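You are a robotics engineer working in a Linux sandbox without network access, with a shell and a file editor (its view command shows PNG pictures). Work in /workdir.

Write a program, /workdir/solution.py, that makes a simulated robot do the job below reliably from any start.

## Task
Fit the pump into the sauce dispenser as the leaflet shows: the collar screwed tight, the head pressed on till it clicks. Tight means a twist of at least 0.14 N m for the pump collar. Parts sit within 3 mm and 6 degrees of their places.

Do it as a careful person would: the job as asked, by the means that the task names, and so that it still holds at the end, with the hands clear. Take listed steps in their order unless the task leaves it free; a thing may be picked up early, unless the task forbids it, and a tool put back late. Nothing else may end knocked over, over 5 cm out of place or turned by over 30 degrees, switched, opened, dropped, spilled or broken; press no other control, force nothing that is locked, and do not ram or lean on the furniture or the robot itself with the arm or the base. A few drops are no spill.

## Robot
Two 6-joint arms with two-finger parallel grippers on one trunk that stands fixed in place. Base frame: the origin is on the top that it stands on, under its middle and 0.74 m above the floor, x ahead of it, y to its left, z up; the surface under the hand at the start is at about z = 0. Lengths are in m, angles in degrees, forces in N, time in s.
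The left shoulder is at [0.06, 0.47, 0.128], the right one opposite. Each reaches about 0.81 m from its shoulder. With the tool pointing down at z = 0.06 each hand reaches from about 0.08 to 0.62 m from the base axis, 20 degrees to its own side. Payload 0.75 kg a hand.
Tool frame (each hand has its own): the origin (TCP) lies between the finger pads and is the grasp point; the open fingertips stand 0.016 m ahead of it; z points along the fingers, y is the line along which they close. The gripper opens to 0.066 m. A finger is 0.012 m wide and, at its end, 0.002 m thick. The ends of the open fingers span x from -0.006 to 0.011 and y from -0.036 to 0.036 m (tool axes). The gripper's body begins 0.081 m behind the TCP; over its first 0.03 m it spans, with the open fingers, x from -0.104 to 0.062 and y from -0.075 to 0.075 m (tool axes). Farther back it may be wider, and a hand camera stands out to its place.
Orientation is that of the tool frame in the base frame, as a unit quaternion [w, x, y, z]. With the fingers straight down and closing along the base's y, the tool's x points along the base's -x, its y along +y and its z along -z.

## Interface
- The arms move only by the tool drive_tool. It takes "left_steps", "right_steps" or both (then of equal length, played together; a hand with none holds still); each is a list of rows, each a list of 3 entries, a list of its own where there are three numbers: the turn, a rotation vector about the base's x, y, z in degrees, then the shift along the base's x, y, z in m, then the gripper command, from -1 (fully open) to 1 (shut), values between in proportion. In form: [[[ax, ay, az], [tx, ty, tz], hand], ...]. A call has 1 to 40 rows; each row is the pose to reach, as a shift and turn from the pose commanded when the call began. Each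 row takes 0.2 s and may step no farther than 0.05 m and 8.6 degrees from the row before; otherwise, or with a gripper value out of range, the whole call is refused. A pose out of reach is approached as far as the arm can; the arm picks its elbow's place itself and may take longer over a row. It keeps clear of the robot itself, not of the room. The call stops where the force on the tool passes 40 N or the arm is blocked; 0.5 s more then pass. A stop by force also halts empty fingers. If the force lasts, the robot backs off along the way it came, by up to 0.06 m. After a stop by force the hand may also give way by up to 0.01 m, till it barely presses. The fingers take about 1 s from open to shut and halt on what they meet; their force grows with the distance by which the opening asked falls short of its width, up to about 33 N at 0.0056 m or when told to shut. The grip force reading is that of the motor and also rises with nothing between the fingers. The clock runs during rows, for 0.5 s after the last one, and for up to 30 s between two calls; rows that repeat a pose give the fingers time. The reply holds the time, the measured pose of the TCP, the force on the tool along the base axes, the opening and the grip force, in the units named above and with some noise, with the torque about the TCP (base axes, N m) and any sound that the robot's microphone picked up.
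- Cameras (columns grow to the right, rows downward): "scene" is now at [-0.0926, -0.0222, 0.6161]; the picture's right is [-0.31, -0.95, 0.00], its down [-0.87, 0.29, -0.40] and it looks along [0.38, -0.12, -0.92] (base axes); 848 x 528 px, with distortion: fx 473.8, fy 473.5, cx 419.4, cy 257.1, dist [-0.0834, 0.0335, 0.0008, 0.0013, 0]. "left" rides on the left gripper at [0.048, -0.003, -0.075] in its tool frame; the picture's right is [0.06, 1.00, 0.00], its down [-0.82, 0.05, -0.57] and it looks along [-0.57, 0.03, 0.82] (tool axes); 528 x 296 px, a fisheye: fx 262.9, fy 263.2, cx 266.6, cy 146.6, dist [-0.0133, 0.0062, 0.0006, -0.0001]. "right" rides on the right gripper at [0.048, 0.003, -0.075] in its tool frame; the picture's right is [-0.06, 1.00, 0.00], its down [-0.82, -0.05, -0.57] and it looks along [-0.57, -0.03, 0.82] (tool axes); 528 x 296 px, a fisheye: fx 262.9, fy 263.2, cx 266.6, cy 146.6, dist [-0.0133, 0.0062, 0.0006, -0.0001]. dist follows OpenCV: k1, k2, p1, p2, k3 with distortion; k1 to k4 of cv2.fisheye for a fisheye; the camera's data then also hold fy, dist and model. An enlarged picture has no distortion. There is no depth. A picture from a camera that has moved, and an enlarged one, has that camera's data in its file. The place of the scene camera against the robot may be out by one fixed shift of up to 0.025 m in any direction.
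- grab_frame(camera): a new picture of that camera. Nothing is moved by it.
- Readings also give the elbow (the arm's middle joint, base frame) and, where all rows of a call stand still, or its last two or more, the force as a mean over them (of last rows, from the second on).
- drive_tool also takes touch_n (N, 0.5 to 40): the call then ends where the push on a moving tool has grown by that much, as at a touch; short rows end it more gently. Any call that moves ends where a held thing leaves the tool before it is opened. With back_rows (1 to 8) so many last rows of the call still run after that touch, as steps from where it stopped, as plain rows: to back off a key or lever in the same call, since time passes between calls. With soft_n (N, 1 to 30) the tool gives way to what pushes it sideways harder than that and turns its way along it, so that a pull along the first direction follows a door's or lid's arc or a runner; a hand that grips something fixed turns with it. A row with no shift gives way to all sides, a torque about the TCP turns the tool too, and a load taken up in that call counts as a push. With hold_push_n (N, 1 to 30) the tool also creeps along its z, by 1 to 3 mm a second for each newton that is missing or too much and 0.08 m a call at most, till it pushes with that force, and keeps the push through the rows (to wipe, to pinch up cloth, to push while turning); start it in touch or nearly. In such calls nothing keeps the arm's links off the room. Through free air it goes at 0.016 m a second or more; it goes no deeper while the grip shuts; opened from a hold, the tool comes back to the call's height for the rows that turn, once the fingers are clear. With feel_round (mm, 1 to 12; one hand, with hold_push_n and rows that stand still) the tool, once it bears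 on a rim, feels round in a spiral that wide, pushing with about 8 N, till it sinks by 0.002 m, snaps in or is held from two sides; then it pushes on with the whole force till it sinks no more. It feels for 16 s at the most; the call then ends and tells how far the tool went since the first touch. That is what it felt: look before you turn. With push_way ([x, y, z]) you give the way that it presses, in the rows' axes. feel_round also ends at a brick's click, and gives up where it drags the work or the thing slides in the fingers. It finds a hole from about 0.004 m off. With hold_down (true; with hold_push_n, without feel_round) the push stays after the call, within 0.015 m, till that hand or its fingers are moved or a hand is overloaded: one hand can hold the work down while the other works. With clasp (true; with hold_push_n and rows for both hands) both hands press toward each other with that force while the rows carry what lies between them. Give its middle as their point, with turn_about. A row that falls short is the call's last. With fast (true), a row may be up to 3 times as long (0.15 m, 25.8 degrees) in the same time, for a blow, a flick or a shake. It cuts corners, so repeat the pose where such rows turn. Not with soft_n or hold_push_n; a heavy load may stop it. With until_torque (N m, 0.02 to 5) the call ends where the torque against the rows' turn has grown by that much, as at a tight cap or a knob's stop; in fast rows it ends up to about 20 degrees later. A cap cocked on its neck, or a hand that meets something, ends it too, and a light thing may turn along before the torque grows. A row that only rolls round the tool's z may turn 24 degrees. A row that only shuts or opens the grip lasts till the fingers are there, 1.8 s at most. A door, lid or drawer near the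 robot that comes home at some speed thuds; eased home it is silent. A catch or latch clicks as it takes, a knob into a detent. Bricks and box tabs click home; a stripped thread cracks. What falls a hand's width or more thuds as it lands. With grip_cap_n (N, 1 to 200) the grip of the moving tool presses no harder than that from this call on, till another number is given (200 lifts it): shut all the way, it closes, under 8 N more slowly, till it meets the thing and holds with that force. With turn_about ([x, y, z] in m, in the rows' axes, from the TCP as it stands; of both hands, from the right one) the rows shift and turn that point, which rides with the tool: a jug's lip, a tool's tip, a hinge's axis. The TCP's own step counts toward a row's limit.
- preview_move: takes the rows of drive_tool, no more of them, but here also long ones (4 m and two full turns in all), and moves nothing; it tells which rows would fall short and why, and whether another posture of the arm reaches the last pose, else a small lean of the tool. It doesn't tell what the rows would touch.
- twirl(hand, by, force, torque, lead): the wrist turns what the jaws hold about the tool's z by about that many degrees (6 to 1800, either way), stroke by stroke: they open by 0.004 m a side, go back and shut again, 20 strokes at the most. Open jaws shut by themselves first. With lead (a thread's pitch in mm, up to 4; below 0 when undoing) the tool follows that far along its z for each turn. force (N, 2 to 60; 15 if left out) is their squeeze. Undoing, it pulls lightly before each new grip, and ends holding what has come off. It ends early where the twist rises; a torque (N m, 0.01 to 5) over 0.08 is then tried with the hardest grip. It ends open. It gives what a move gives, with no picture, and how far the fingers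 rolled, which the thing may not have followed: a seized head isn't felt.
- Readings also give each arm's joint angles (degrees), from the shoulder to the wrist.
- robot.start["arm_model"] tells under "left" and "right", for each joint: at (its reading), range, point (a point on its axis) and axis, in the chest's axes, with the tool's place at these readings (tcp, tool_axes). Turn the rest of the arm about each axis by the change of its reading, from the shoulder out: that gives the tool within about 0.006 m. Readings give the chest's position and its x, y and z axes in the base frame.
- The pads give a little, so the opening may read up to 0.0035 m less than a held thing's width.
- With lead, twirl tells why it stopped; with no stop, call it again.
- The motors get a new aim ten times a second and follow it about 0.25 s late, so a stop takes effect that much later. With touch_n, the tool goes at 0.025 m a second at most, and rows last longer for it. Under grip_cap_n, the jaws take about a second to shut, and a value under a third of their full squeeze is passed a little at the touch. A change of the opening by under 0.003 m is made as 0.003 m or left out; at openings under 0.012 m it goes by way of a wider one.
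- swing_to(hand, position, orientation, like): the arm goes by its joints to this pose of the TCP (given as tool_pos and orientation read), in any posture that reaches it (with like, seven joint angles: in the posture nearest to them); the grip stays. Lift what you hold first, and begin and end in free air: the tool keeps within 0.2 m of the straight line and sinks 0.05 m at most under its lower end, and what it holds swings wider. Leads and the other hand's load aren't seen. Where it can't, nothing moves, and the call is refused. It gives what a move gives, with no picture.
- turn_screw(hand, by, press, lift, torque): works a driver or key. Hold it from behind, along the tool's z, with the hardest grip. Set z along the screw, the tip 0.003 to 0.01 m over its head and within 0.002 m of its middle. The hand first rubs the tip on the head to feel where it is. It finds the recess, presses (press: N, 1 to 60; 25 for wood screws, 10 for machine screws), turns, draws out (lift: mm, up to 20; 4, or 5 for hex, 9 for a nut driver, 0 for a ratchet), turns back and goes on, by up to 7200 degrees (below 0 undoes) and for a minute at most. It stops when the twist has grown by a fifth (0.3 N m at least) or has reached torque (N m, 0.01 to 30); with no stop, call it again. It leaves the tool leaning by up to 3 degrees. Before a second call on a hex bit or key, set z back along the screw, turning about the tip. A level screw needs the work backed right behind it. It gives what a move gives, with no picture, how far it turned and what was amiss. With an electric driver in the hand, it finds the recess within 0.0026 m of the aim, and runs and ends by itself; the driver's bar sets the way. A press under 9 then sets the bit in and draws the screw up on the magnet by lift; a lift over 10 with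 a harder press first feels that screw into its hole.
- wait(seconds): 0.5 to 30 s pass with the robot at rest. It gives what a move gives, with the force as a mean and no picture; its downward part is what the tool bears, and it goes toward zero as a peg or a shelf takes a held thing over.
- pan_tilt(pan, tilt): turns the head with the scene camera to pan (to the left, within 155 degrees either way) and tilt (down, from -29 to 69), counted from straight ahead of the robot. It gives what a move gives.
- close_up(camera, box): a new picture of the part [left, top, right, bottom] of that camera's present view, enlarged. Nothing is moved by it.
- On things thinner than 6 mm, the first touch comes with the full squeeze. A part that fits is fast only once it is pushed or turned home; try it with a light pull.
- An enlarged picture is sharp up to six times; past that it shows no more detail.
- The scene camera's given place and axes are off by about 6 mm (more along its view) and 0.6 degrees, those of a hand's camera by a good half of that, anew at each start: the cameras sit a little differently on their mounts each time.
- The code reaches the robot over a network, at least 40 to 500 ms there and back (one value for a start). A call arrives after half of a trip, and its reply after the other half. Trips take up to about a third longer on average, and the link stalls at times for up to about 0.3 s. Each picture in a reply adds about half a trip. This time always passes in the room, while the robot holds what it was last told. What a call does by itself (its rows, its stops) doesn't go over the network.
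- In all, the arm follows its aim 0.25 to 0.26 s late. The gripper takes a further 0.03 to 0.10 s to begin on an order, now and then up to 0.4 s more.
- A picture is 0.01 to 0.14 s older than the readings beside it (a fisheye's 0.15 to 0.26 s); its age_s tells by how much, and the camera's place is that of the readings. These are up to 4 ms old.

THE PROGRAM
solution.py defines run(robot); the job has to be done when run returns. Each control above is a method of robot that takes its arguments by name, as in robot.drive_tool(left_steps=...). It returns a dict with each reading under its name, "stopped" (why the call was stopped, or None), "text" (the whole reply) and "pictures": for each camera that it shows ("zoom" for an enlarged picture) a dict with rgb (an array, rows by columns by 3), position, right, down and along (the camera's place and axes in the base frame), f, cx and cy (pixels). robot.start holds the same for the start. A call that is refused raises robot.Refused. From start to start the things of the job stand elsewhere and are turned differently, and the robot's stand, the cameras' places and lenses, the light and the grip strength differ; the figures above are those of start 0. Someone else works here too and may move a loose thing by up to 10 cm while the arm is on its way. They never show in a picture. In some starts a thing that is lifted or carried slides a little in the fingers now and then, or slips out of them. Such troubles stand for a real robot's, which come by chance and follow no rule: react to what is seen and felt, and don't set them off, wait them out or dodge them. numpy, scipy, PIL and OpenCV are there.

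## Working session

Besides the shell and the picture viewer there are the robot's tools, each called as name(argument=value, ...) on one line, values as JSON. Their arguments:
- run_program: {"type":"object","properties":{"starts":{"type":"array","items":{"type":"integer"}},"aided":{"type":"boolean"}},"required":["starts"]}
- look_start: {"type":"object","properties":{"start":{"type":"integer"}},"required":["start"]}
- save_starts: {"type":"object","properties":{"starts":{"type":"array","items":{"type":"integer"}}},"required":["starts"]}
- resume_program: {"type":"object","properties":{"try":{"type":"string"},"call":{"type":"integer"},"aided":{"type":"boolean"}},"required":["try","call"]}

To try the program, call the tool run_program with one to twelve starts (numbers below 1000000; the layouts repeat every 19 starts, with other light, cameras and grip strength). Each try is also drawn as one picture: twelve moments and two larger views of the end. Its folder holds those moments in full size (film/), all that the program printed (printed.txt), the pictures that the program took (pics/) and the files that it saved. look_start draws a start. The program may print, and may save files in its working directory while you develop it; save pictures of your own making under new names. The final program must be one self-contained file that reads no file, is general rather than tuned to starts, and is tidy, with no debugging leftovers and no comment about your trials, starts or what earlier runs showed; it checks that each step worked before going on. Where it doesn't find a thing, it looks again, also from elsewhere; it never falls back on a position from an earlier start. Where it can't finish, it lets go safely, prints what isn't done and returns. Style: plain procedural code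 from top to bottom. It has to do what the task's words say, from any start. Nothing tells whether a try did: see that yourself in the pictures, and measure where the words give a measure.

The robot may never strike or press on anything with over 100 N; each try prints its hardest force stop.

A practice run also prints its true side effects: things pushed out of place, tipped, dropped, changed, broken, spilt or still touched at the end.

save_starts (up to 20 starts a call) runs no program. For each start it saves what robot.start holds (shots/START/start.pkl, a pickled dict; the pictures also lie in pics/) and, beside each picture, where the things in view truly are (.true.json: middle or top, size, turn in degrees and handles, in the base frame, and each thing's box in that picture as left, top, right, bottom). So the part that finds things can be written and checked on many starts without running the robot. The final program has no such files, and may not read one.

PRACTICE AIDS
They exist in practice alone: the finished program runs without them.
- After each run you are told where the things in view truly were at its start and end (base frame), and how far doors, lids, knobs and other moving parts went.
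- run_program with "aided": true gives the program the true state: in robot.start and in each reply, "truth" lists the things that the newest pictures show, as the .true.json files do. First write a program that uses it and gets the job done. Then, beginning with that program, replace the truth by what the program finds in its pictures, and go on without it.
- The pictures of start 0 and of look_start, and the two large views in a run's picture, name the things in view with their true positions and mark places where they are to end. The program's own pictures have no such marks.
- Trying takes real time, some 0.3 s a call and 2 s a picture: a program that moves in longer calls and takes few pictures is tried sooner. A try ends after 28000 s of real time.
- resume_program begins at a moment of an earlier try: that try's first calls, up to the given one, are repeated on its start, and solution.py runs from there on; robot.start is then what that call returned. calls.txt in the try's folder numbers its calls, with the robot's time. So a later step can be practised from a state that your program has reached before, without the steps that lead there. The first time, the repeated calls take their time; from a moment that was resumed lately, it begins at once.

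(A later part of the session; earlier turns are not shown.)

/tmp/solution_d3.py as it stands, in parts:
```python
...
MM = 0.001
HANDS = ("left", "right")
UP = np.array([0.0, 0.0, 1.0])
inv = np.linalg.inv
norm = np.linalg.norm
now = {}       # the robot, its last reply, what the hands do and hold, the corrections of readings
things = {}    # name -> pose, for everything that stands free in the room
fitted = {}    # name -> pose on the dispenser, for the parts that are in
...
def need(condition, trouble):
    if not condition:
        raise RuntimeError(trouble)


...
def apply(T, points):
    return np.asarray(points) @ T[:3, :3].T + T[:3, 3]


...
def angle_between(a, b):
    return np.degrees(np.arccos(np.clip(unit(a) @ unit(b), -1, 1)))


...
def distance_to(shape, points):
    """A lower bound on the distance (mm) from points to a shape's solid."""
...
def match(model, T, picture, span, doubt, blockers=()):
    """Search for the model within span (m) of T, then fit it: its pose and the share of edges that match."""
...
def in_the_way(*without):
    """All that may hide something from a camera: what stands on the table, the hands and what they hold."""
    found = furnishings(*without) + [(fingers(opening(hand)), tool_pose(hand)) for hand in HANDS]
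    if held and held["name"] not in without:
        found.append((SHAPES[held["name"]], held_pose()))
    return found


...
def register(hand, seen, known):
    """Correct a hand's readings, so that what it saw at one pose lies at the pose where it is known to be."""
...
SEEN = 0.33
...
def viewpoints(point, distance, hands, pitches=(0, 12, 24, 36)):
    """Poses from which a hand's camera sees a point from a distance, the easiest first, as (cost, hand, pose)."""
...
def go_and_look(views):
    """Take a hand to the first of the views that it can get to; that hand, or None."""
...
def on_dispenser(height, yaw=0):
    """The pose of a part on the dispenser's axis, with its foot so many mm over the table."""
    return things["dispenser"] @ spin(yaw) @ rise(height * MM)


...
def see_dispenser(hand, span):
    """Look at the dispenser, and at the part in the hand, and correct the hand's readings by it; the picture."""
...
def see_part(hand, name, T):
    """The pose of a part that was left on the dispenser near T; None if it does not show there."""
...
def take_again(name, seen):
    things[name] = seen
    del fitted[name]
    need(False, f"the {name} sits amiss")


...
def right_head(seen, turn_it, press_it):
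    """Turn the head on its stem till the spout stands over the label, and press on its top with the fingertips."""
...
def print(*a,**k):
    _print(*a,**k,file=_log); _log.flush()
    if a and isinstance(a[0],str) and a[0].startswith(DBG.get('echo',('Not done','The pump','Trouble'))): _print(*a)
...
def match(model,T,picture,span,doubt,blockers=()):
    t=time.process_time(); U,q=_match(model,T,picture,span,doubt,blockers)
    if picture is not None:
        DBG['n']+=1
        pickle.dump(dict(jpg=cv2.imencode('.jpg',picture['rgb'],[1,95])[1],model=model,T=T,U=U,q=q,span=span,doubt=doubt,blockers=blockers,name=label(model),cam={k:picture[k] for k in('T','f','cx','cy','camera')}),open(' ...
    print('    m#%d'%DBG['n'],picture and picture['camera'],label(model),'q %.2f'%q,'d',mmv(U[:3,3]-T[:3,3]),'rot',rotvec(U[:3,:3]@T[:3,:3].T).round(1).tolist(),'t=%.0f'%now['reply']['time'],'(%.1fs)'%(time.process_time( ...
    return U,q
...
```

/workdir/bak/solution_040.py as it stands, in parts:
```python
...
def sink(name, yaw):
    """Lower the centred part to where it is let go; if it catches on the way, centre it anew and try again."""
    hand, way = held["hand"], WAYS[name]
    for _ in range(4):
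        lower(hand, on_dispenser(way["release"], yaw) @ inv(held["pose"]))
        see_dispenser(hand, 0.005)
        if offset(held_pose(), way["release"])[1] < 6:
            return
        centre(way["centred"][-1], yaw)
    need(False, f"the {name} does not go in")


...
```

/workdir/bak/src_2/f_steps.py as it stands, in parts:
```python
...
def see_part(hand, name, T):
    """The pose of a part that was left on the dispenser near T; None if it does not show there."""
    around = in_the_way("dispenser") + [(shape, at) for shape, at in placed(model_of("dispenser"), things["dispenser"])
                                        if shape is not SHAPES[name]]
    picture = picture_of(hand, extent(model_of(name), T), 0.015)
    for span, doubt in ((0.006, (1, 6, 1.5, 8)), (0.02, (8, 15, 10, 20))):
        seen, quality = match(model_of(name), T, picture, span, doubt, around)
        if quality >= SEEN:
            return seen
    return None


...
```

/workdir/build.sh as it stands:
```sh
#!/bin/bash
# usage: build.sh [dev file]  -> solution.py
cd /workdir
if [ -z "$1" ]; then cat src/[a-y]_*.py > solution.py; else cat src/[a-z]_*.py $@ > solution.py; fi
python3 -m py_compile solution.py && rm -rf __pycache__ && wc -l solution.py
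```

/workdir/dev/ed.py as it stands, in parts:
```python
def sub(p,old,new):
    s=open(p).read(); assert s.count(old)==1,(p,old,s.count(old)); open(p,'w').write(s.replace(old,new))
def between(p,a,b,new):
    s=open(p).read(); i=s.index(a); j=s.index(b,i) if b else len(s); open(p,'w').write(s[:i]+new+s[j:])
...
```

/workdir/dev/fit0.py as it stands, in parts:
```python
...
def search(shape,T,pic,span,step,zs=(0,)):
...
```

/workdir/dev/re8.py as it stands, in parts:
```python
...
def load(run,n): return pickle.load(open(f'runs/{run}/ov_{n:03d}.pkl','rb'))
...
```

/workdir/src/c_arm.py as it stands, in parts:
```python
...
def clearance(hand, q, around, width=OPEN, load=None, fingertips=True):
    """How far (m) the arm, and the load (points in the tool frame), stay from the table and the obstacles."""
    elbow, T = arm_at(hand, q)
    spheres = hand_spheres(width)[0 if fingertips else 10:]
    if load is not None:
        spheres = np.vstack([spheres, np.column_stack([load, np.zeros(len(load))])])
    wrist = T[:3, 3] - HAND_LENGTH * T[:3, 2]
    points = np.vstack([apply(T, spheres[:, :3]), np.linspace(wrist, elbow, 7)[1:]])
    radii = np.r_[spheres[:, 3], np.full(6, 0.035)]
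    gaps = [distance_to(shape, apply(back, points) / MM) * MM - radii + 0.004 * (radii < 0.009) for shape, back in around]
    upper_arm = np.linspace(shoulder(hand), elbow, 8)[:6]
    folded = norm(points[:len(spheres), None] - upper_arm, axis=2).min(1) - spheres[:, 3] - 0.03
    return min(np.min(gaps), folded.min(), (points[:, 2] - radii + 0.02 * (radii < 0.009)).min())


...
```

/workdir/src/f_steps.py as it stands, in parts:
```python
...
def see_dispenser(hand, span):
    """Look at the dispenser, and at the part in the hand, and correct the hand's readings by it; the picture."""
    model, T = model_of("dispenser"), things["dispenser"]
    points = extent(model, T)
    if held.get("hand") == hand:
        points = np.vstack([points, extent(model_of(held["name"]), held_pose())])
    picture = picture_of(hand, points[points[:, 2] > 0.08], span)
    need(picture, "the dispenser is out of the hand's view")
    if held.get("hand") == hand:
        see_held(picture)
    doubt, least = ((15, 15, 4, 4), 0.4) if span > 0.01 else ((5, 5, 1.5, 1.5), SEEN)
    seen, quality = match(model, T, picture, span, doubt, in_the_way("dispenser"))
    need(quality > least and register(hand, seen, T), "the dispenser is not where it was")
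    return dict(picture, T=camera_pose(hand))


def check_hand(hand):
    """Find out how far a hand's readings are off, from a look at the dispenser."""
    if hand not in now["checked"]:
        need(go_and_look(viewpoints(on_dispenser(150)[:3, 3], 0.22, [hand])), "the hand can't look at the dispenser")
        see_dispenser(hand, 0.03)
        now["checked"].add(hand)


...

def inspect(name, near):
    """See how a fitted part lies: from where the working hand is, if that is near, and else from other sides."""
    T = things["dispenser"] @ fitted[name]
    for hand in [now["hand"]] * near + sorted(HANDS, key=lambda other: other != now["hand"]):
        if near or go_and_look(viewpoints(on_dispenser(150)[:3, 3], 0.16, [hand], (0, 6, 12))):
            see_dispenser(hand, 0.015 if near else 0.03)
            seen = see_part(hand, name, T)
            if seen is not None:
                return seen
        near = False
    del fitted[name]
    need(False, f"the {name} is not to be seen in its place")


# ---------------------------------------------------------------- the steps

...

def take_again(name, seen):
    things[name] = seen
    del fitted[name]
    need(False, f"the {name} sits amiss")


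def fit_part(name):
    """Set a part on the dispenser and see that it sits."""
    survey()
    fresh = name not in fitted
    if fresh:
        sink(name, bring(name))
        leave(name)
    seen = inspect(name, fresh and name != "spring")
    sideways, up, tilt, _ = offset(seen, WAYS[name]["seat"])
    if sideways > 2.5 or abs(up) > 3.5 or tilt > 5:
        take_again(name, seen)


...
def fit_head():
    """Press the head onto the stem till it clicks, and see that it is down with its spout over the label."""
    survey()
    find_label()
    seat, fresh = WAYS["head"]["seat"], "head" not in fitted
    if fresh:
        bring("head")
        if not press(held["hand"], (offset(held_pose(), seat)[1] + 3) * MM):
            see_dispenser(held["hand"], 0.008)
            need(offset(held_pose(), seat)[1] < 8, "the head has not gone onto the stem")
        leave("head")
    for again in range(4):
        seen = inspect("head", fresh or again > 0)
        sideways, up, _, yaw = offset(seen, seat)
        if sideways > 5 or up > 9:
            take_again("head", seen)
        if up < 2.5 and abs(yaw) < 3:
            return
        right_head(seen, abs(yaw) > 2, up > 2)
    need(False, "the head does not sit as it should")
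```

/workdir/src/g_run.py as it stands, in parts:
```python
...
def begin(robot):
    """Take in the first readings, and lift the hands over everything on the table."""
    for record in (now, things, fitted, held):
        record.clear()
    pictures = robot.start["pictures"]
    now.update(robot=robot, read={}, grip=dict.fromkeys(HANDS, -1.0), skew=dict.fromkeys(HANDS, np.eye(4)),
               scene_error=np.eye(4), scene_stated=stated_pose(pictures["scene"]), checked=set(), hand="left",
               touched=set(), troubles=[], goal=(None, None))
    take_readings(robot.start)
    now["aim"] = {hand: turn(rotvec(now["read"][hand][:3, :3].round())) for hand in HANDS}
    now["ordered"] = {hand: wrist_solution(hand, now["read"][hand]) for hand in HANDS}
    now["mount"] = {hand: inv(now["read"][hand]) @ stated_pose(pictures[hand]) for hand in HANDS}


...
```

View /workdir/pics/m.png

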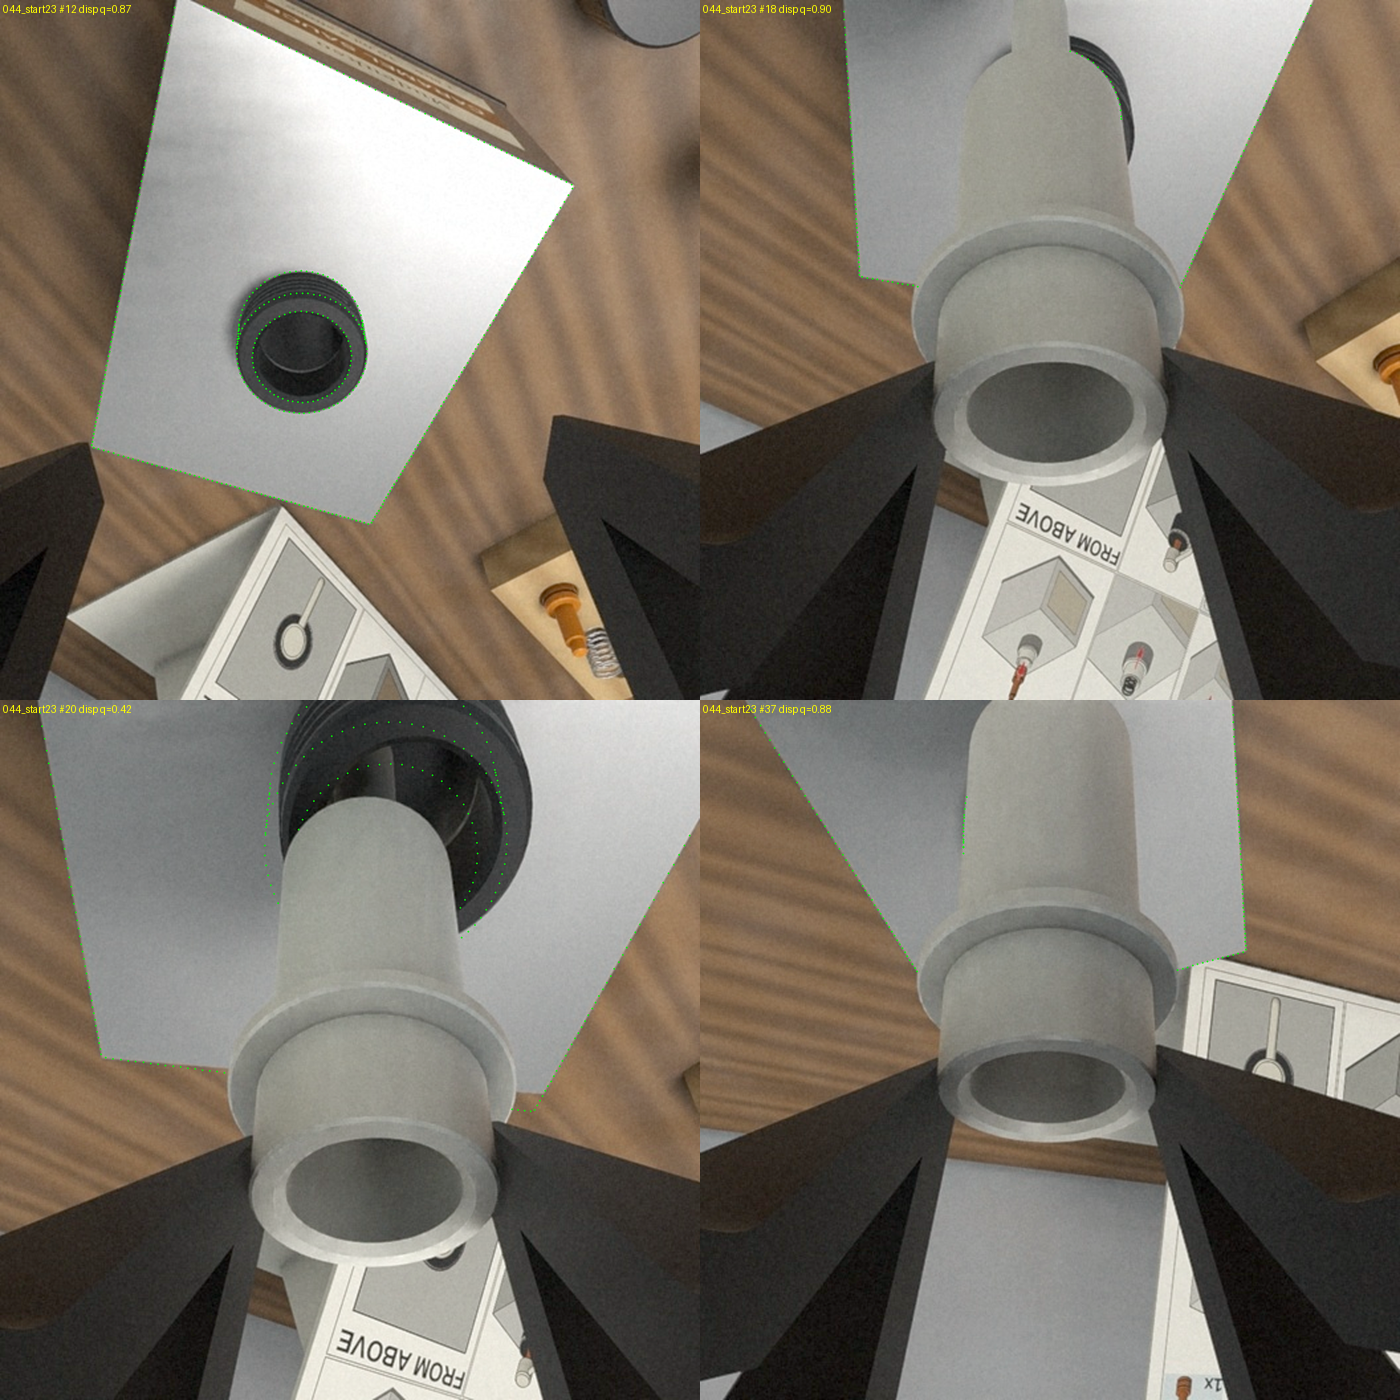

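```bash
cd /workdir && cat > dev/re9.py <<'EOF'
# stats on the hand cameras' dispenser matches
import glob,pickle,sys,re,numpy as np
from scipy.spatial.transform import Rotation as R
rows=[]
for run in sorted(glob.glob('runs/0*')):
    if not any(run[5:].startswith(a) for a in sys.argv[1:]): continue
    prev=None
    for f in sorted(glob.glob(run+'/ov_*.pkl')):
        d=pickle.load(open(f,'rb'))
        if d['name'].startswith('disp') and d['cam']['camera']!='scene':
            rot=R.from_matrix(d['U'][:3,:3]@d['T'][:3,:3].T).as_rotvec(degrees=True)
            rows.append((run[5:],int(f[-7:-4]),d['name'],prev,d['span'],d['q'],np.linalg.norm(rot[:2]),abs(rot[2]),1e3*np.linalg.norm(d['U'][:3,3]-d['T'][:3,3])))
        prev=d['name']
pickle.dump(rows,open('/tmp/rows.pkl','wb'))
import collections
g=collections.defaultdict(list)
for r in rows: g[r[2],r[3] if r[3] in('barr','spri','plun','coll','head') else '-',r[4]].append(r)
for k,v in sorted(g.items()):
    q=np.array([r[5] for r in v]); t=np.array([r[6] for r in v]); s=np.array([r[8] for r in v])
    if len(v)>3: print(k,len(v),'q',np.percentile(q,[0,2,10,50]).round(2),'tilt',np.percentile(t,[50,90,98,100]).round(1),'shift',np.percentile(s,[50,90,100]).round(1))
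EOF
ls runs | cut -c1-3 | uniq -c | tail -16; for r in 036 037 038 039 040 042 043 044; do ls runs/${r}_*/ov_001.pkl 2>/dev/null | wc -l; done; python3 -m dev.re9 03 042 043 044
```

```text
      1 029
     12 030
      2 031
     12 032
      1 033
      1 034
      1 035
      1 036
     12 037
     12 038
     10 039
     12 040
      8 041
     12 042
      6 043
     10 044
0
12
12
10
0
12
6
10
('disp', '-', 0.03) 11 q [0.74 0.74 0.75 0.83] tilt [0.2 3.2 3.7 3.9] shift [ 1.6 23.5 26.4]
('disp', 'barr', 0.005) 268 q [0.42 0.66 0.72 0.76] tilt [0.1 0.3 0.4 2.1] shift [0.6 1.3 5.8]
('disp', 'barr', 0.025) 80 q [0.76 0.78 0.8  0.87] tilt [0.2 0.5 2.7 4.1] shift [ 1.4  3.4 14.6]
('disp', 'spri', 0.03) 116 q [0.54 0.77 0.79 0.85] tilt [1.3 3.6 3.9 5.1] shift [ 9.3 22.1 30.1]
('disp+barr', '-', 0.015) 77 q [0.61 0.63 0.65 0.7 ] tilt [0.3 0.4 0.5 0.6] shift [1.  1.6 2.2]
('disp+barr', '-', 0.03) 66 q [0.64 0.65 0.67 0.71] tilt [0.4 0.7 1.  1.2] shift [2.5 5.4 6.5]
('disp+barr', 'plun', 0.005) 167 q [0.52 0.54 0.56 0.62] tilt [0.2 0.4 0.6 1. ] shift [0.6 1.2 2.3]
('disp+barr', 'plun', 0.025) 56 q [0.6  0.61 0.68 0.74] tilt [0.3 0.6 0.7 1. ] shift [1.8 3.2 4.8]
('disp+barr', 'plun', 0.03) 11 q [0.65 0.66 0.66 0.7 ] tilt [0.5 3.9 4.  4.1] shift [ 4.4 26.2 26.9]
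('disp+barr', 'spri', 0.005) 292 q [0.5  0.54 0.56 0.61] tilt [0.2 0.5 0.7 1.5] shift [0.6 1.2 2.7]
('disp+barr', 'spri', 0.025) 74 q [0.58 0.61 0.65 0.71] tilt [0.3 0.5 0.7 0.8] shift [1.4 3.6 6.2]
('disp+barr', 'spri', 0.03) 42 q [0.65 0.65 0.66 0.7 ] tilt [1.5 3.9 4.3 4.3] shift [ 8.3 28.5 31. ]
('disp+barr+plun', '-', 0.015) 55 q [0.55 0.55 0.57 0.62] tilt [0.2 0.4 0.6 0.7] shift [0.9 1.8 3.1]
('disp+barr+plun', 'coll', 0.005) 349 q [0.11 0.5  0.55 0.61] tilt [0.2 0.5 1.  2.1] shift [0.6 1.5 8.8]
('disp+barr+plun', 'coll', 0.025) 57 q [0.61 0.61 0.65 0.77] tilt [0.4 1.  1.5 3.2] shift [2.2 3.7 5.8]
('disp+barr+plun', 'head', 0.03) 28 q [0.56 0.56 0.58 0.63] tilt [2.5 4.9 5.7 5.8] shift [14.  24.9 27.4]
('disp+barr+plun+coll', '-', 0.006) 58 q [0.48 0.5  0.53 0.58] tilt [0.1 0.3 0.4 0.4] shift [0.6 1.  1.6]
('disp+barr+plun+coll', '-', 0.008) 23 q [0.73 0.74 0.75 0.79] tilt [0.2 0.4 0.4 0.4] shift [1.  1.2 1.7]
('disp+barr+plun+coll', '-', 0.015) 54 q [0.47 0.47 0.51 0.55] tilt [0.4 0.8 1.4 1.4] shift [1.6 3.3 6.8]
('disp+barr+plun+coll', '-', 0.02) 13 q [0.57 0.57 0.58 0.6 ] tilt [0.9 1.1 1.3 1.4] shift [3.4 4.5 6.1]
('disp+barr+plun+coll', '-', 0.028) 4 q [0.53 0.53 0.54 0.58] tilt [0.6 0.8 0.8 0.8] shift [2.3 2.9 3. ]
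('disp+barr+plun+coll', '-', 0.03) 38 q [0.56 0.57 0.6  0.65] tilt [0.3 0.7 1.1 1.2] shift [2.5 5.3 7.8]
('disp+barr+plun+coll', 'coll', 0.006) 275 q [0.08 0.43 0.45 0.53] tilt [0.1 0.5 0.9 1.8] shift [ 0.5  2.2 11.2]
('disp+barr+plun+coll', 'head', 0.005) 169 q [0.49 0.5  0.55 0.61] tilt [0.1 1.2 2.6 4.7] shift [ 0.6  3.  10. ]
('disp+barr+plun+coll', 'head', 0.025) 56 q [0.1  0.15 0.6  0.74] tilt [0.9 2.2 4.4 4.6] shift [3.4 6.4 9.7]
('disp+barr+plun+coll', 'head', 0.028) 54 q [0.53 0.55 0.57 0.6 ] tilt [0.8 1.3 1.7 1.8] shift [3.2 6.5 8.3]
('disp+barr+plun+coll', 'head', 0.03) 12 q [0.52 0.53 0.59 0.62] tilt [0.4 2.  2.2 2.2] shift [ 6.5 22.  23.4]
('disp+barr+plun+coll+head', '-', 0.015) 54 q [0.46 0.48 0.51 0.57] tilt [0.3 0.7 0.7 0.9] shift [1.3 2.1 3.4]
```

```bash
cd /workdir && python3 - <<'EOF'
import pickle
rows=pickle.load(open('/tmp/rows.pkl','rb'))
for r in rows:
    if (r[2]=='disp' and r[3]=='barr' and (r[6]>1.0 or r[5]<0.66)) or r[5]<0.45 or (r[4]<0.01 and r[6]>1.6) or (r[4]==0.025 and r[6]>2.5): print(r[0],r[1],r[2],r[3],r[4],'q %.2f tilt %.1f yaw %.1f shift %.1f'%r[5:])
EOF
```

```text
032_start60 127 disp+barr+plun+coll head 0.005 q 0.68 tilt 2.2 yaw 0.6 shift 5.9
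032_start63 105 disp+barr+plun coll 0.005 q 0.44 tilt 0.8 yaw 0.0 shift 3.1
032_start63 107 disp+barr+plun coll 0.005 q 0.44 tilt 1.7 yaw 0.1 shift 1.4
032_start63 109 disp+barr+plun coll 0.005 q 0.45 tilt 2.1 yaw 0.1 shift 1.6
032_start63 111 disp+barr+plun coll 0.005 q 0.40 tilt 1.1 yaw 0.0 shift 5.9
032_start63 117 disp+barr+plun coll 0.025 q 0.61 tilt 3.2 yaw 2.9 shift 5.8
032_start63 133 disp+barr+plun coll 0.005 q 0.11 tilt 0.7 yaw 0.1 shift 8.8
035_start64 10 disp+barr+plun+coll coll 0.006 q 0.08 tilt 0.3 yaw 0.3 shift 2.3
035_start64 18 disp+barr+plun+coll head 0.025 q 0.10 tilt 0.2 yaw 0.8 shift 4.3
035_start64 31 disp+barr+plun+coll head 0.025 q 0.11 tilt 0.8 yaw 0.2 shift 5.6
037_start58 103 disp+barr+plun+coll coll 0.006 q 0.45 tilt 0.2 yaw 0.2 shift 0.7
037_start58 105 disp+barr+plun+coll coll 0.006 q 0.45 tilt 0.1 yaw 0.0 shift 0.2
037_start58 107 disp+barr+plun+coll coll 0.006 q 0.44 tilt 0.0 yaw 0.1 shift 0.1
037_start58 109 disp+barr+plun+coll coll 0.006 q 0.45 tilt 0.0 yaw 0.0 shift 0.3
037_start58 111 disp+barr+plun+coll coll 0.006 q 0.45 tilt 0.2 yaw 0.0 shift 0.5
037_start58 127 disp+barr+plun+coll head 0.005 q 0.56 tilt 1.7 yaw 0.7 shift 5.1
037_start61 119 disp+barr+plun+coll head 0.025 q 0.75 tilt 4.6 yaw 0.2 shift 8.0
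037_start61 121 disp+barr+plun+coll head 0.005 q 0.61 tilt 4.3 yaw 0.0 shift 6.8
037_start65 26 disp barr 0.005 q 0.64 tilt 0.1 yaw 0.0 shift 0.7
037_start65 115 disp+barr+plun+coll coll 0.006 q 0.56 tilt 1.8 yaw 0.8 shift 4.2
037_start72 131 disp+barr+plun+coll head 0.005 q 0.55 tilt 1.9 yaw 0.2 shift 4.4
038_start76 124 disp+barr+plun+coll head 0.025 q 0.72 tilt 2.7 yaw 0.5 shift 5.3
038_start76 126 disp+barr+plun+coll head 0.005 q 0.60 tilt 2.3 yaw 0.3 shift 4.8
038_start77 103 disp+barr+plun+coll coll 0.006 q 0.44 tilt 0.0 yaw 0.0 shift 0.6
038_start79 121 disp+barr+plun+coll head 0.005 q 0.63 tilt 1.9 yaw 0.0 shift 3.4
038_start80 109 disp+barr+plun+coll coll 0.006 q 0.45 tilt 0.1 yaw 0.0 shift 0.6
038_start81 19 disp barr 0.03 q 0.79 tilt 4.0 yaw 0.3 shift 19.0
038_start81 114 disp+barr+plun+coll coll 0.006 q 0.24 tilt 1.4 yaw 2.0 shift 11.2
038_start83 166 disp+barr+plun+coll head 0.005 q 0.50 tilt 1.6 yaw 0.2 shift 2.0
038_start85 101 disp+barr+plun+coll coll 0.006 q 0.45 tilt 0.2 yaw 0.1 shift 0.4
038_start85 103 disp+barr+plun+coll coll 0.006 q 0.42 tilt 0.2 yaw 0.0 shift 0.8
038_start85 128 disp+barr+plun+coll head 0.005 q 0.55 tilt 3.0 yaw 0.6 shift 5.7
042_start103 104 disp+barr+plun+coll coll 0.006 q 0.44 tilt 0.3 yaw 0.1 shift 1.1
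042_start103 110 disp+barr+plun+coll coll 0.006 q 0.42 tilt 0.1 yaw 0.1 shift 0.3
042_start103 112 disp+barr+plun+coll coll 0.006 q 0.44 tilt 0.0 yaw 0.1 shift 0.3
042_start103 114 disp+barr+plun+coll coll 0.006 q 0.43 tilt 0.3 yaw 0.2 shift 0.8
042_start106 90 disp+barr+plun coll 0.005 q 0.54 tilt 1.6 yaw 0.1 shift 3.2
042_start106 120 disp+barr+plun+coll head 0.025 q 0.72 tilt 2.8 yaw 0.2 shift 6.3
042_start106 122 disp+barr+plun+coll head 0.005 q 0.62 tilt 2.7 yaw 0.3 shift 5.7
042_start109 97 disp+barr+plun+coll coll 0.006 q 0.44 tilt 0.1 yaw 0.1 shift 0.3
042_start109 101 disp+barr+plun+coll coll 0.006 q 0.44 tilt 0.2 yaw 0.1 shift 0.3
042_start110 105 disp+barr+plun+coll coll 0.006 q 0.45 tilt 0.0 yaw 0.1 shift 0.2
042_start110 109 disp+barr+plun+coll coll 0.006 q 0.45 tilt 0.1 yaw 0.2 shift 0.5
043_start13 165 disp+barr+plun+coll coll 0.006 q 0.45 tilt 0.3 yaw 0.2 shift 1.4
043_start13 167 disp+barr+plun+coll coll 0.006 q 0.45 tilt 0.2 yaw 0.1 shift 0.6
043_start13 169 disp+barr+plun+coll coll 0.006 q 0.44 tilt 0.2 yaw 0.4 shift 0.6
043_start13 171 disp+barr+plun+coll coll 0.006 q 0.43 tilt 0.1 yaw 0.0 shift 0.2
043_start18 270 disp+barr+plun+coll head 0.025 q 0.63 tilt 4.6 yaw 0.2 shift 9.7
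043_start18 272 disp+barr+plun+coll head 0.005 q 0.62 tilt 4.7 yaw 0.2 shift 10.0
043_start5 38 disp barr 0.025 q 0.94 tilt 2.1 yaw 0.1 shift 4.1
043_start5 40 disp barr 0.005 q 0.80 tilt 2.1 yaw 0.3 shift 4.3
044_start23 18 disp barr 0.025 q 0.90 tilt 3.5 yaw 0.4 shift 8.0
044_start23 20 disp barr 0.005 q 0.42 tilt 0.3 yaw 0.4 shift 5.8
044_start23 22 disp barr 0.005 q 0.43 tilt 0.8 yaw 0.0 shift 0.9
044_start23 24 disp barr 0.005 q 0.44 tilt 0.2 yaw 0.0 shift 0.6
044_start23 26 disp barr 0.005 q 0.48 tilt 0.4 yaw 0.1 shift 2.0
044_start23 37 disp barr 0.025 q 0.88 tilt 4.1 yaw 0.4 shift 14.6
```

```bash
cd /workdir && nproc && cat > dev/re10.py <<'EOF'
# first look with a held part: how far from the later close looks, for several priors
from dev.ov import *
from multiprocessing import Pool
rows=pickle.load(open('/tmp/rows.pkl','rb'))
DO=[(15,15,4,4),(8,8,1.5,1.5),(6,6,0.7,0.7),(5,5,0.4,0.4)]
def job(i):
    r=rows[i]; d,p=rec(r[0],r[1]); tru=d['U']; n=0
    for s in rows[i+1:i+3]:
        if s[0]==r[0] and s[4]==0.005 and s[2]==r[2]:
            e=pickle.load(open(f'runs/{s[0]}/ov_{s[1]:03d}.pkl','rb')); tru=tru@inv(e['T'])@e['U']; n+=1
    if not n or r[5]<0.4: return None
    out=[]
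    for do in [None]+DO:
        U,q=match(d['model'],d['T'],p,0.025,do,d['blockers']) if do else (d['T'],0)
        D=inv(tru)@U; out.append((norm(apply(D,[0,0,0.13])-[0,0,0.13])*1e3,angle_between(D[:3,2],UP),q))
    return r,out
if __name__=='__main__':
    cv2.setNumThreads(1)
    res=[x for x in Pool(4).map(job,[i for i,r in enumerate(rows) if r[4]==0.025 and r[3] in('barr','head','coll')]) if x]
    pickle.dump(res,open('/tmp/res10.pkl','wb'))
    for part in('barr','coll','head'):
        a=np.array([o for r,o in res if r[3]==part]); print(part,len(a))
        for k,do in enumerate([None]+DO): print('  ',do,'pos',np.percentile(a[:,k,0],[50,90,97,100]).round(1),'tilt',np.percentile(a[:,k,1],[50,90,97,100]).round(1),'q',np.percentile(a[:,k,2],[0,10,50]).round(2))
    for r,o in res:
        if max(x[0] for x in o[1:])>4 or (r[0]=='044_start23'): print(r[0],r[1],r[3],np.array(o).round(1).tolist())
EOF
time python3 -m dev.re10
```

```text
2
barr 78
   None pos [ 1.9  4.2 11.5 12.7] tilt [0.2 0.4 0.6 4.6] q [0. 0. 0.]
   (15, 15, 4, 4) pos [1.  1.9 4.1 5.2] tilt [0.2 0.4 0.7 2.1] q [0.77 0.8  0.87]
   (8, 8, 1.5, 1.5) pos [0.9 1.8 4.1 5. ] tilt [0.2 0.4 1.2 4.6] q [0.63 0.8  0.87]
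   (6, 6, 0.7, 0.7) pos [0.9 1.7 3.7 5.9] tilt [0.2 0.4 1.  4.6] q [0.62 0.79 0.86]
   (5, 5, 0.4, 0.4) pos [0.9 1.7 4.5 5.7] tilt [0.2 0.5 0.7 4.6] q [0.44 0.75 0.84]
coll 57
   None pos [ 1.8  3.7  4.6 13.1] tilt [0.3 0.6 0.9 3.2] q [0. 0. 0.]
   (15, 15, 4, 4) pos [1.2 1.6 1.8 2.2] tilt [0.3 0.7 1.  1.3] q [0.6  0.65 0.77]
   (8, 8, 1.5, 1.5) pos [1.1 1.6 1.8 2.2] tilt [0.3 0.5 0.7 1. ] q [0.6  0.65 0.76]
   (6, 6, 0.7, 0.7) pos [1.1 1.5 1.8 2.3] tilt [0.3 0.5 0.6 2. ] q [0.44 0.65 0.74]
   (5, 5, 0.4, 0.4) pos [1.  1.6 1.9 2.4] tilt [0.3 0.5 0.8 2.9] q [0.29 0.51 0.7 ]
head 54
   None pos [2.1 4.7 5.4 7.9] tilt [0.6 0.8 1.1 1.3] q [0. 0. 0.]
   (15, 15, 4, 4) pos [1.6 3.1 3.7 6.8] tilt [0.9 2.2 3.5 4.8] q [0.52 0.6  0.74]
   (8, 8, 1.5, 1.5) pos [1.4 2.9 3.8 7.9] tilt [0.5 1.3 1.7 3.9] q [0.52 0.6  0.72]
   (6, 6, 0.7, 0.7) pos [1.4 2.4 3.1 3.7] tilt [0.5 0.8 1.1 1.3] q [0.51 0.6  0.71]
   (5, 5, 0.4, 0.4) pos [1.3 2.4 3.  3.8] tilt [0.4 0.8 1.  1.2] q [0.52 0.6  0.7 ]
031_start43 18 barr [[12.7, 0.6, 0.0], [3.9, 0.3, 0.9], [3.6, 0.5, 0.9], [2.8, 1.1, 0.8], [4.2, 0.7, 0.4]]
038_start81 26 barr [[12.1, 0.5, 0.0], [5.2, 0.2, 0.9], [5.0, 0.2, 0.8], [4.0, 0.8, 0.7], [4.6, 0.6, 0.5]]
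043_start18 270 head [[4.9, 0.6, 0.0], [6.8, 4.8, 0.6], [7.9, 3.9, 0.6], [3.3, 0.6, 0.6], [3.4, 0.6, 0.6]]
043_start5 38 barr [[1.4, 0.0, 0.0], [4.7, 2.1, 0.9], [4.4, 1.5, 0.9], [1.7, 0.0, 0.9], [1.7, 0.0, 0.9]]
044_start23 18 barr [[5.8, 4.5, 0.0], [4.2, 1.0, 0.9], [4.9, 4.6, 0.9], [4.9, 4.6, 0.9], [4.9, 4.6, 0.9]]
044_start23 37 barr [[4.4, 4.6, 0.0], [2.3, 0.5, 0.9], [3.6, 3.1, 0.6], [5.9, 4.6, 0.6], [5.7, 4.6, 0.6]]
real	5m27.583s
user	9m21.591s
sys	1m3.380s
```

```bash
cd /workdir && cat > dev/re11.py <<'EOF'
# tight against wide dispenser matches
from dev.ov import *
from multiprocessing import Pool
rows=pickle.load(open('/tmp/rows.pkl','rb'))
def job(r):
    d,p=rec(r[0],r[1])
    A,qa=match(d['model'],d['T'],p,r[4],(5,5,1,1),d['blockers'])
    B,qb=match(d['model'],d['T'],p,max(r[4],0.02),(15,15,4,4),d['blockers'])
    def diff(U,V):
        D=inv(U)@V; return norm(apply(D,[0,0,0.13])-[0,0,0.13])*1e3,angle_between(D[:3,2],UP)
    return r,qa,qb,diff(A,B),diff(A,d['U'])
if __name__=='__main__':
    cv2.setNumThreads(1)
    sel=[r for r in rows if r[4]<0.03 and ((r[5]<0.56 and r[1]%3==0) or r[5]<0.45 or (r[4]>0.01 and r[1]%3==0) or r[0]=='044_start23')]
    print(len(sel))
    res=Pool(2).map(job,sel,4)
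    pickle.dump(res,open('/tmp/res11.pkl','wb'))
    a=np.array([(qb-qa,qa-r[5],*d2) for r,qa,qb,d1,d2 in res]); print(np.percentile(a,[0,2,10,50,90,98,100],axis=0).round(2))
    for r,qa,qb,d1,d2 in res:
        if qb>qa+0.06: print(r[0],r[1],r[2],r[3],r[4],'q %.2f tight %.2f wide %.2f'%(r[5],qa,qb),np.round(d1,1),np.round(d2,1))
EOF
time OMP_NUM_THREADS=1 python3 -m dev.re11
```

```text
388
[[-0.01 -0.34  0.    0.  ]
 [-0.   -0.04  0.    0.  ]
 [-0.   -0.02  0.01  0.  ]
 [ 0.   -0.01  0.02  0.03]
 [ 0.01 -0.    0.17  0.19]
 [ 0.06  0.01  1.25  1.32]
 [ 0.5   0.02  8.91  4.75]]
032_start63 133 disp+barr+plun coll 0.005 q 0.11 tight 0.04 wide 0.54 [16.2  0.3] [8.9 0.9]
035_start64 10 disp+barr+plun+coll coll 0.006 q 0.08 tight 0.08 wide 0.44 [13.7  0.6] [0.1 0.1]
037_start72 129 disp+barr+plun+coll head 0.025 q 0.85 tight 0.78 wide 0.85 [1.2 2.2] [1.2 2.2]
038_start81 114 disp+barr+plun+coll coll 0.006 q 0.24 tight 0.25 wide 0.52 [6.7 1.4] [0.4 0.1]
044_start23 20 disp barr 0.005 q 0.42 tight 0.42 wide 0.77 [6.5 3.7] [0.1 0.1]
044_start23 22 disp barr 0.005 q 0.43 tight 0.43 wide 0.75 [7.  4.3] [0.4 0.2]
044_start23 26 disp barr 0.005 q 0.48 tight 0.48 wide 0.73 [6.6 3.7] [0.2 0.2]
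044_start23 37 disp barr 0.025 q 0.88 tight 0.54 wide 0.88 [3.4 4.2] [3.5 4.2]
real	5m18.534s
user	9m24.631s
sys	0m53.203s
```

```bash
cd /workdir && cat > dev/re12.py <<'EOF'
import glob,re,sys,numpy as np,collections
g=collections.defaultdict(list)
seat=dict(barrel=28,spring=76,plunger=116,collar=115,head=164.5)
for f in sorted(glob.glob('runs/0*/log.txt')):
    if not any(f[5:].startswith(a) for a in sys.argv[1:]): continue
    on=None; q=0
    for l in open(f):
        if l.startswith('> inspect'): on=l.split("'")[1]
        m=re.search(r' q (\d\.\d+)',l)
        if m: q=float(m.group(1))
        if on and '< see_part' in l:
            m=re.search(r'rel \[(.*?)\] tilt \[(.*?)\] yaw (\S+?)[\'",]',l)
            if m:
                p=np.array(m.group(1).split(','),float); t=np.array(m.group(2).split(),float)
                g[on].append((np.hypot(*p[:2]),p[2]-seat[on],np.hypot(*t),q,float(m.group(3)),f[5:-8])); on=None
            else: print('none',on,f)
for k,v in g.items():
    a=np.array([x[:5] for x in v]); print(k,len(v))
    for j,n in enumerate(('side','up','tilt','q','yaw')): print('   ',n,np.percentile(a[:,j],[0,2,10,50,90,98,100]).round(2))
    for x in v:
        if x[0]>2 or abs(x[1])>2.8 or x[2]>4: print('      ',np.round(x[:5],1),x[5])
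EOF
python3 -m dev.re12 030 032 037 038 039 042 043 044; python3 -m dev.ov 3 450 044_start26 46 r46 56 r56 57 r57
```

```text
barrel 75
    side [0.2  0.22 0.32 0.64 0.95 1.03 1.12]
    up [-0.5 -0.4 -0.2  0.2  0.4  0.5  0.5]
    tilt [0.   0.   0.   0.1  0.22 0.54 0.71]
    q [0.56 0.57 0.59 0.62 0.65 0.66 0.66]
    yaw [ 0.  0.  0.  0.  0. -0.  0.]
spring 64
    side [0.   0.   0.1  0.41 0.86 1.07 1.17]
    up [-3.7  -3.2  -2.57 -0.45  1.07  2.07  2.5 ]
    tilt [0.   0.03 0.16 0.52 1.19 1.39 1.53]
    q [0.38 0.39 0.42 0.53 0.59 0.61 0.63]
    yaw [ 0.  0.  0. -0.  0.  0.  0.]
       [ 0.8 -3.2  1.1  0.6 -0. ] 032_start62
       [ 0.4 -2.9  0.5  0.4 -0. ] 032_start66
       [ 0.5 -3.2  0.7  0.5 -0. ] 043_start8
       [ 0.2 -3.7  0.3  0.5  0. ] 044_start26
       [ 0.1 -2.9  0.3  0.5 -0. ] 044_start28
plunger 53
    side [0.   0.1  0.22 0.42 0.64 0.73 0.73]
    up [-1.1  -0.99 -0.58 -0.1   0.28  0.5   0.6 ]
    tilt [0.14 0.2  0.22 0.42 0.63 0.76 0.78]
    q [0.47 0.49 0.52 0.6  0.68 0.69 0.71]
    yaw [ 0.  0.  0.  0. -0.  0.  0.]
collar 52
    side [0.2  0.2  0.54 0.97 1.17 1.33 1.33]
    up [-0.8 -0.7 -0.3  0.   0.2  0.4  0.6]
    tilt [0.1  0.14 0.3  0.45 0.58 0.64 1.  ]
    q [0.55 0.56 0.57 0.62 0.67 0.69 0.7 ]
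    yaw [ 0.  0.  0. -0.  0.  0.  0.]
head 53
    side [0.   0.1  0.24 0.45 0.72 0.92 1.36]
    up [-0.8  -0.7  -0.5   0.1   0.76  1.    1.2 ]
    tilt [0.1  0.2  0.22 0.61 1.11 2.1  2.25]
    q [0.51 0.53 0.59 0.68 0.77 0.79 0.85]
    yaw [-1.9  -1.88 -0.4   0.    0.68  1.2   4.9 ]
```

View /workdir/pics/m.png

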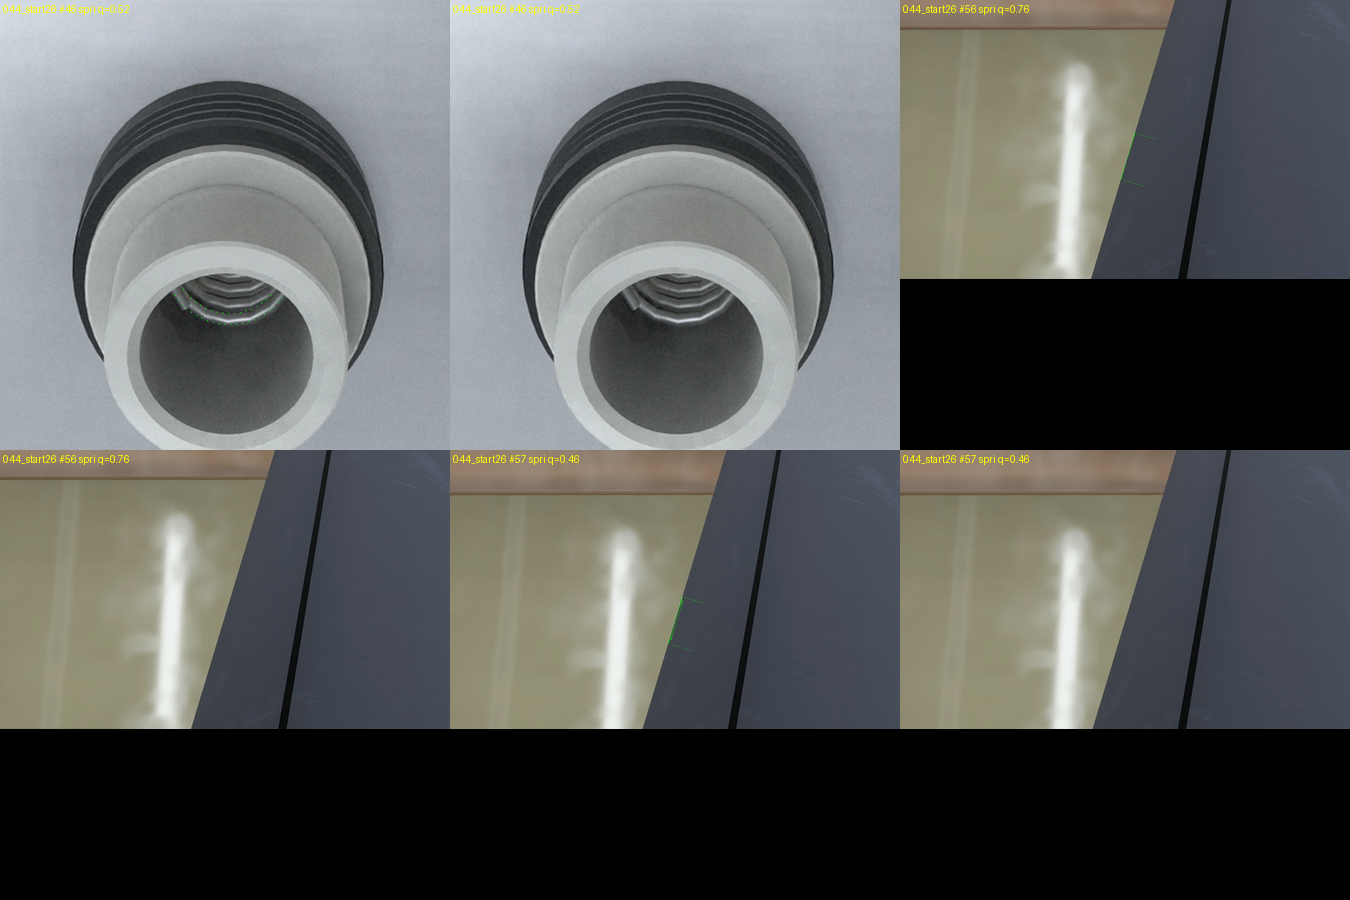

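```bash
cd /workdir && cat dev/ed.py && python3 - <<'EOF'
from dev.ed import *
sub(F,'''    doubt, least = ((15, 15, 4, 4), 0.4) if span > 0.01 else ((5, 5, 1.5, 1.5), SEEN)
    seen, quality = match(model, T, picture, span, doubt, in_the_way("dispenser"))
    need(quality > least and register(hand, seen, T), "the dispenser is not where it was")
    return''','''    around = in_the_way("dispenser")
    seen, quality = match(model, T, picture, span, (5, 5, 1, 1), around) if hand in now["checked"] else (T, 0)
    if quality < 0.8:
        farther, better = match(model, T, picture, max(span, 0.02), (15, 15, 4, 4), around)
        if better > quality + 0.08:
            seen, quality = farther, better
    need(quality > 0.38 and register(hand, seen, T), "the dispenser is not where it was")
    now["checked"].add(hand)
    return''')
sub(F,'''        see_dispenser(hand, 0.03)
        now["checked"].add(hand)
''','''        see_dispenser(hand, 0.03)
''')
sub(F,'''            if seen is not None:
                return seen
        near = False
    del fitted[name]
    need(False, f"the {name} is not to be seen in its place")
''','''            if seen is not None:
                return seen
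        near = False
    doubt_place(name, None, f"the {name} is not to be seen in its place")
''')
sub(F,'''def take_again(name, seen):
    things[name] = seen
    del fitted[name]
    need(False, f"the {name} sits amiss")


''','')
sub(F,'''def inspect(name, near):''','''def doubt_place(name, seen, trouble):
    """Report trouble with a fitted part. If a second look has found the same, the part has to be taken again."""
    if name in now["doubted"]:
        del fitted[name]
        if seen is not None:
            things[name] = seen
    now["doubted"] ^= {name}
    need(False, trouble)


def inspect(name, near):''')
sub(F,'''    if sideways > 2.5 or abs(up) > 3.5 or tilt > 5:
        take_again(name, seen)''','''    if sideways > 2.5 or abs(up) > (8 if name == "spring" else 3.5) or tilt > 5:
        doubt_place(name, seen, f"the {name} sits amiss")''')
sub(F,'''            take_again("head", seen)''','''            doubt_place("head", seen, "the head sits amiss")''')
sub(G,'''touched=set(), troubles=[]''','''touched=set(), doubted=set(), troubles=[]''')
EOF
grep -n "take_again" src/*.py; awk 'length>120{print FILENAME": "FNR}' src/[a-y]*.py
```

```text
def sub(p,old,new):
    s=open(p).read(); assert s.count(old)==1,(p,old,s.count(old)); open(p,'w').write(s.replace(old,new))
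def between(p,a,b,new):
    s=open(p).read(); i=s.index(a); j=s.index(b,i) if b else len(s); open(p,'w').write(s[:i]+new+s[j:])
A,B,C,D,P,F,G,Z=['/workdir/src/'+n+'.py' for n in 'a_base b_vision c_arm d_search e_plan f_steps g_run z_debug'.split()]
src/c_arm.py: 135
```

```bash
cd /workdir && cat dev/re8.py; python3 -m dev.re8 s 044 | tail -30
```

```text
from dev.ov import *
import re
def seqs(run):
    """per held part: the numbers of the last sight and of the matches while held"""
    cur=None; out=[]; last=None
    for l in open(f'runs/{run}/log.txt'):
        m=re.match(r"> take \['(\w+)'",l)
        if m: cur=m.group(1); S=None
        if l.startswith('> let_go'): cur=None
        m=re.match(r"\s+m#(\d+) (left|right) (\w+) q",l)
        if m and cur and m.group(3)==cur[:4]:
            if S is None: last=int(m.group(1))
            else: S.append(int(m.group(1)))
        if '< close_in' in l and cur: S=[last]; out.append((cur,S))
    return out
def load(run,n): return pickle.load(open(f'runs/{run}/ov_{n:03d}.pkl','rb'))
if __name__=='__main__':
  for run in sorted(r[5:] for p in sys.argv[2:] for r in glob.glob(f'runs/{p}_start*')):
    for name,S in seqs(run):
        if (name=='spring')!=(sys.argv[1]=='s'): continue
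        P=[]
        for n in S:
            d=load(run,n)
            if d['q']>=.33: P.append((inv(d['cam']['T'])@d['T'],inv(d['cam']['T'])@d['U'],d['q']))
        pad=apply(P[0][1],UP*WAYS[name]['height']*MM); row=[]
        for T,U,q in P[1:]:
            nrm=unit(np.cross(U[:3,2],[1,0,0])); nrm*=np.sign(nrm@pad); off=(U[:3,3]-pad)@nrm/MM; along=(apply(U,UP*WAYS[name]['height']*MM)-pad)@U[:3,2]/MM
            row.append((off,along,angle_between(U[:3,2],P[0][1][:3,2])))
        row=np.array(row)
        if name=='spring': print(run,'q0 %.2f'%P[0][2],'across',row[:5,0].round(1),'along',row[:5,1].round(1))
        elif np.abs(row[:3,1]).max()>2 or row[:3,2].max()>3: print(run,name,'across',row[:3,0].round(1),'along',row[:3,1].round(1),'tilt',row[:3,2].round(0))
044_start20 q0 0.49 across [-0.2 -0.2  0.7 -0.2] along [-1.3 -1.6 -2.  -1.5]
044_start21 q0 0.46 across [-0.8  1.1  0.2  2.4] along [-0.3 -2.2 -1.3 -3.1]
044_start22 q0 0.43 across [ 0.6 -0.1 -0.3 -0.4 -1.2] along [0.2 0.8 0.9 0.9 1.4]
044_start23 q0 0.52 across [0.6 0.5 3.3 1.1 0.9] along [ 0.3  0.2 -1.6 -0.2 -0. ]
044_start26 q0 0.46 across [-0.1  0.   0.2  0.5  0.6] along [ 0.5  0.2  0.1 -0.1 -0.3]
044_start27 q0 0.50 across [-1.4  0.7  1.3 -2.1  3.9] along [-2.6 -3.3 -3.6 -1.  -4.5]
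044_start28 q0 0.46 across [-0.9 -0.6 -0.6 -0.8] along [-0.3 -0.9 -1.  -1. ]
044_start29 q0 0.48 across [ 0.1 -0.2  0.1  0. ] along [0.9 0.7 0.6 0.5]
044_start30 q0 0.44 across [-1.2 -1.6 -1.5 -0.9 -1.4] along [-0.2 -0.2 -0.2 -0.8 -0.3]
044_start32 q0 0.39 across [ 1.8  0.3 -0.2 -0.3  0.4] along [-1.4 -0.3 -0.1 -0.  -0.3]
```

```bash
cd /workdir && python3 - <<'EOF'
from dev.ed import *
between(F,'def doubt_place(','# ---------------------------------------------------------------- the steps','''def reject(name, seen, fresh):
    """Report that a part is out of place. One that was just handled gets a second look, before it is taken again."""
    if not fresh:
        del fitted[name]
        if seen is not None:
            things[name] = seen
    need(False, f"the {name} is not to be seen in its place" if seen is None else f"the {name} sits amiss")


def inspect(name, fresh):
    """See how a fitted part lies: from where the hand is that has just handled it, or else from other sides."""
    T, near = things["dispenser"] @ fitted[name], fresh and name != "spring"
    for hand in [now["hand"]] * near + sorted(HANDS, key=lambda other: other != now["hand"]):
        if near or go_and_look(viewpoints(on_dispenser(150)[:3, 3], 0.16, [hand], (0, 6, 12))):
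            see_dispenser(hand, 0.015 if near else 0.03)
            seen = see_part(hand, name, T)
            if seen is not None:
                return seen
        near = False
    reject(name, None, fresh)


''')
sub(F,'''    seen = inspect(name, fresh and name != "spring")
''','''    seen = inspect(name, fresh)
''')
sub(F,'''doubt_place(name, seen, f"the {name} sits amiss")''','''reject(name, seen, fresh)''')
sub(F,'''    for again in range(4):
        seen = inspect("head", fresh or again > 0)
''','''    for _ in range(4):
        seen = inspect("head", fresh)
''')
sub(F,'''doubt_place("head", seen, "the head sits amiss")''','''reject("head", seen, fresh)''')
sub(F,'''        right_head(seen, abs(yaw) > 2, up > 2)
''','''        right_head(seen, abs(yaw) > 2, up > 2)
        fresh = True
''')
sub(G,'''touched=set(), doubted=set(), troubles=[]''','''touched=set(), troubles=[]''')
sub(C,'''    gaps = [distance_to(shape, apply(back, points) / MM) * MM - radii + 0.004 * (radii < 0.009) for shape, back in around]
''','''    fine = radii < 0.009
    gaps = [distance_to(shape, apply(back, points) / MM) * MM - radii + 0.004 * fine for shape, back in around]
''')
sub(C,'''(points[:, 2] - radii + 0.02 * (radii < 0.009)).min())''','''(points[:, 2] - radii + 0.02 * fine).min())''')
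EOF
./build.sh dev/none.py; awk 'length>120{print FILENAME": "FNR}' src/[a-y]*.py
```

```text
1648 solution.py
```

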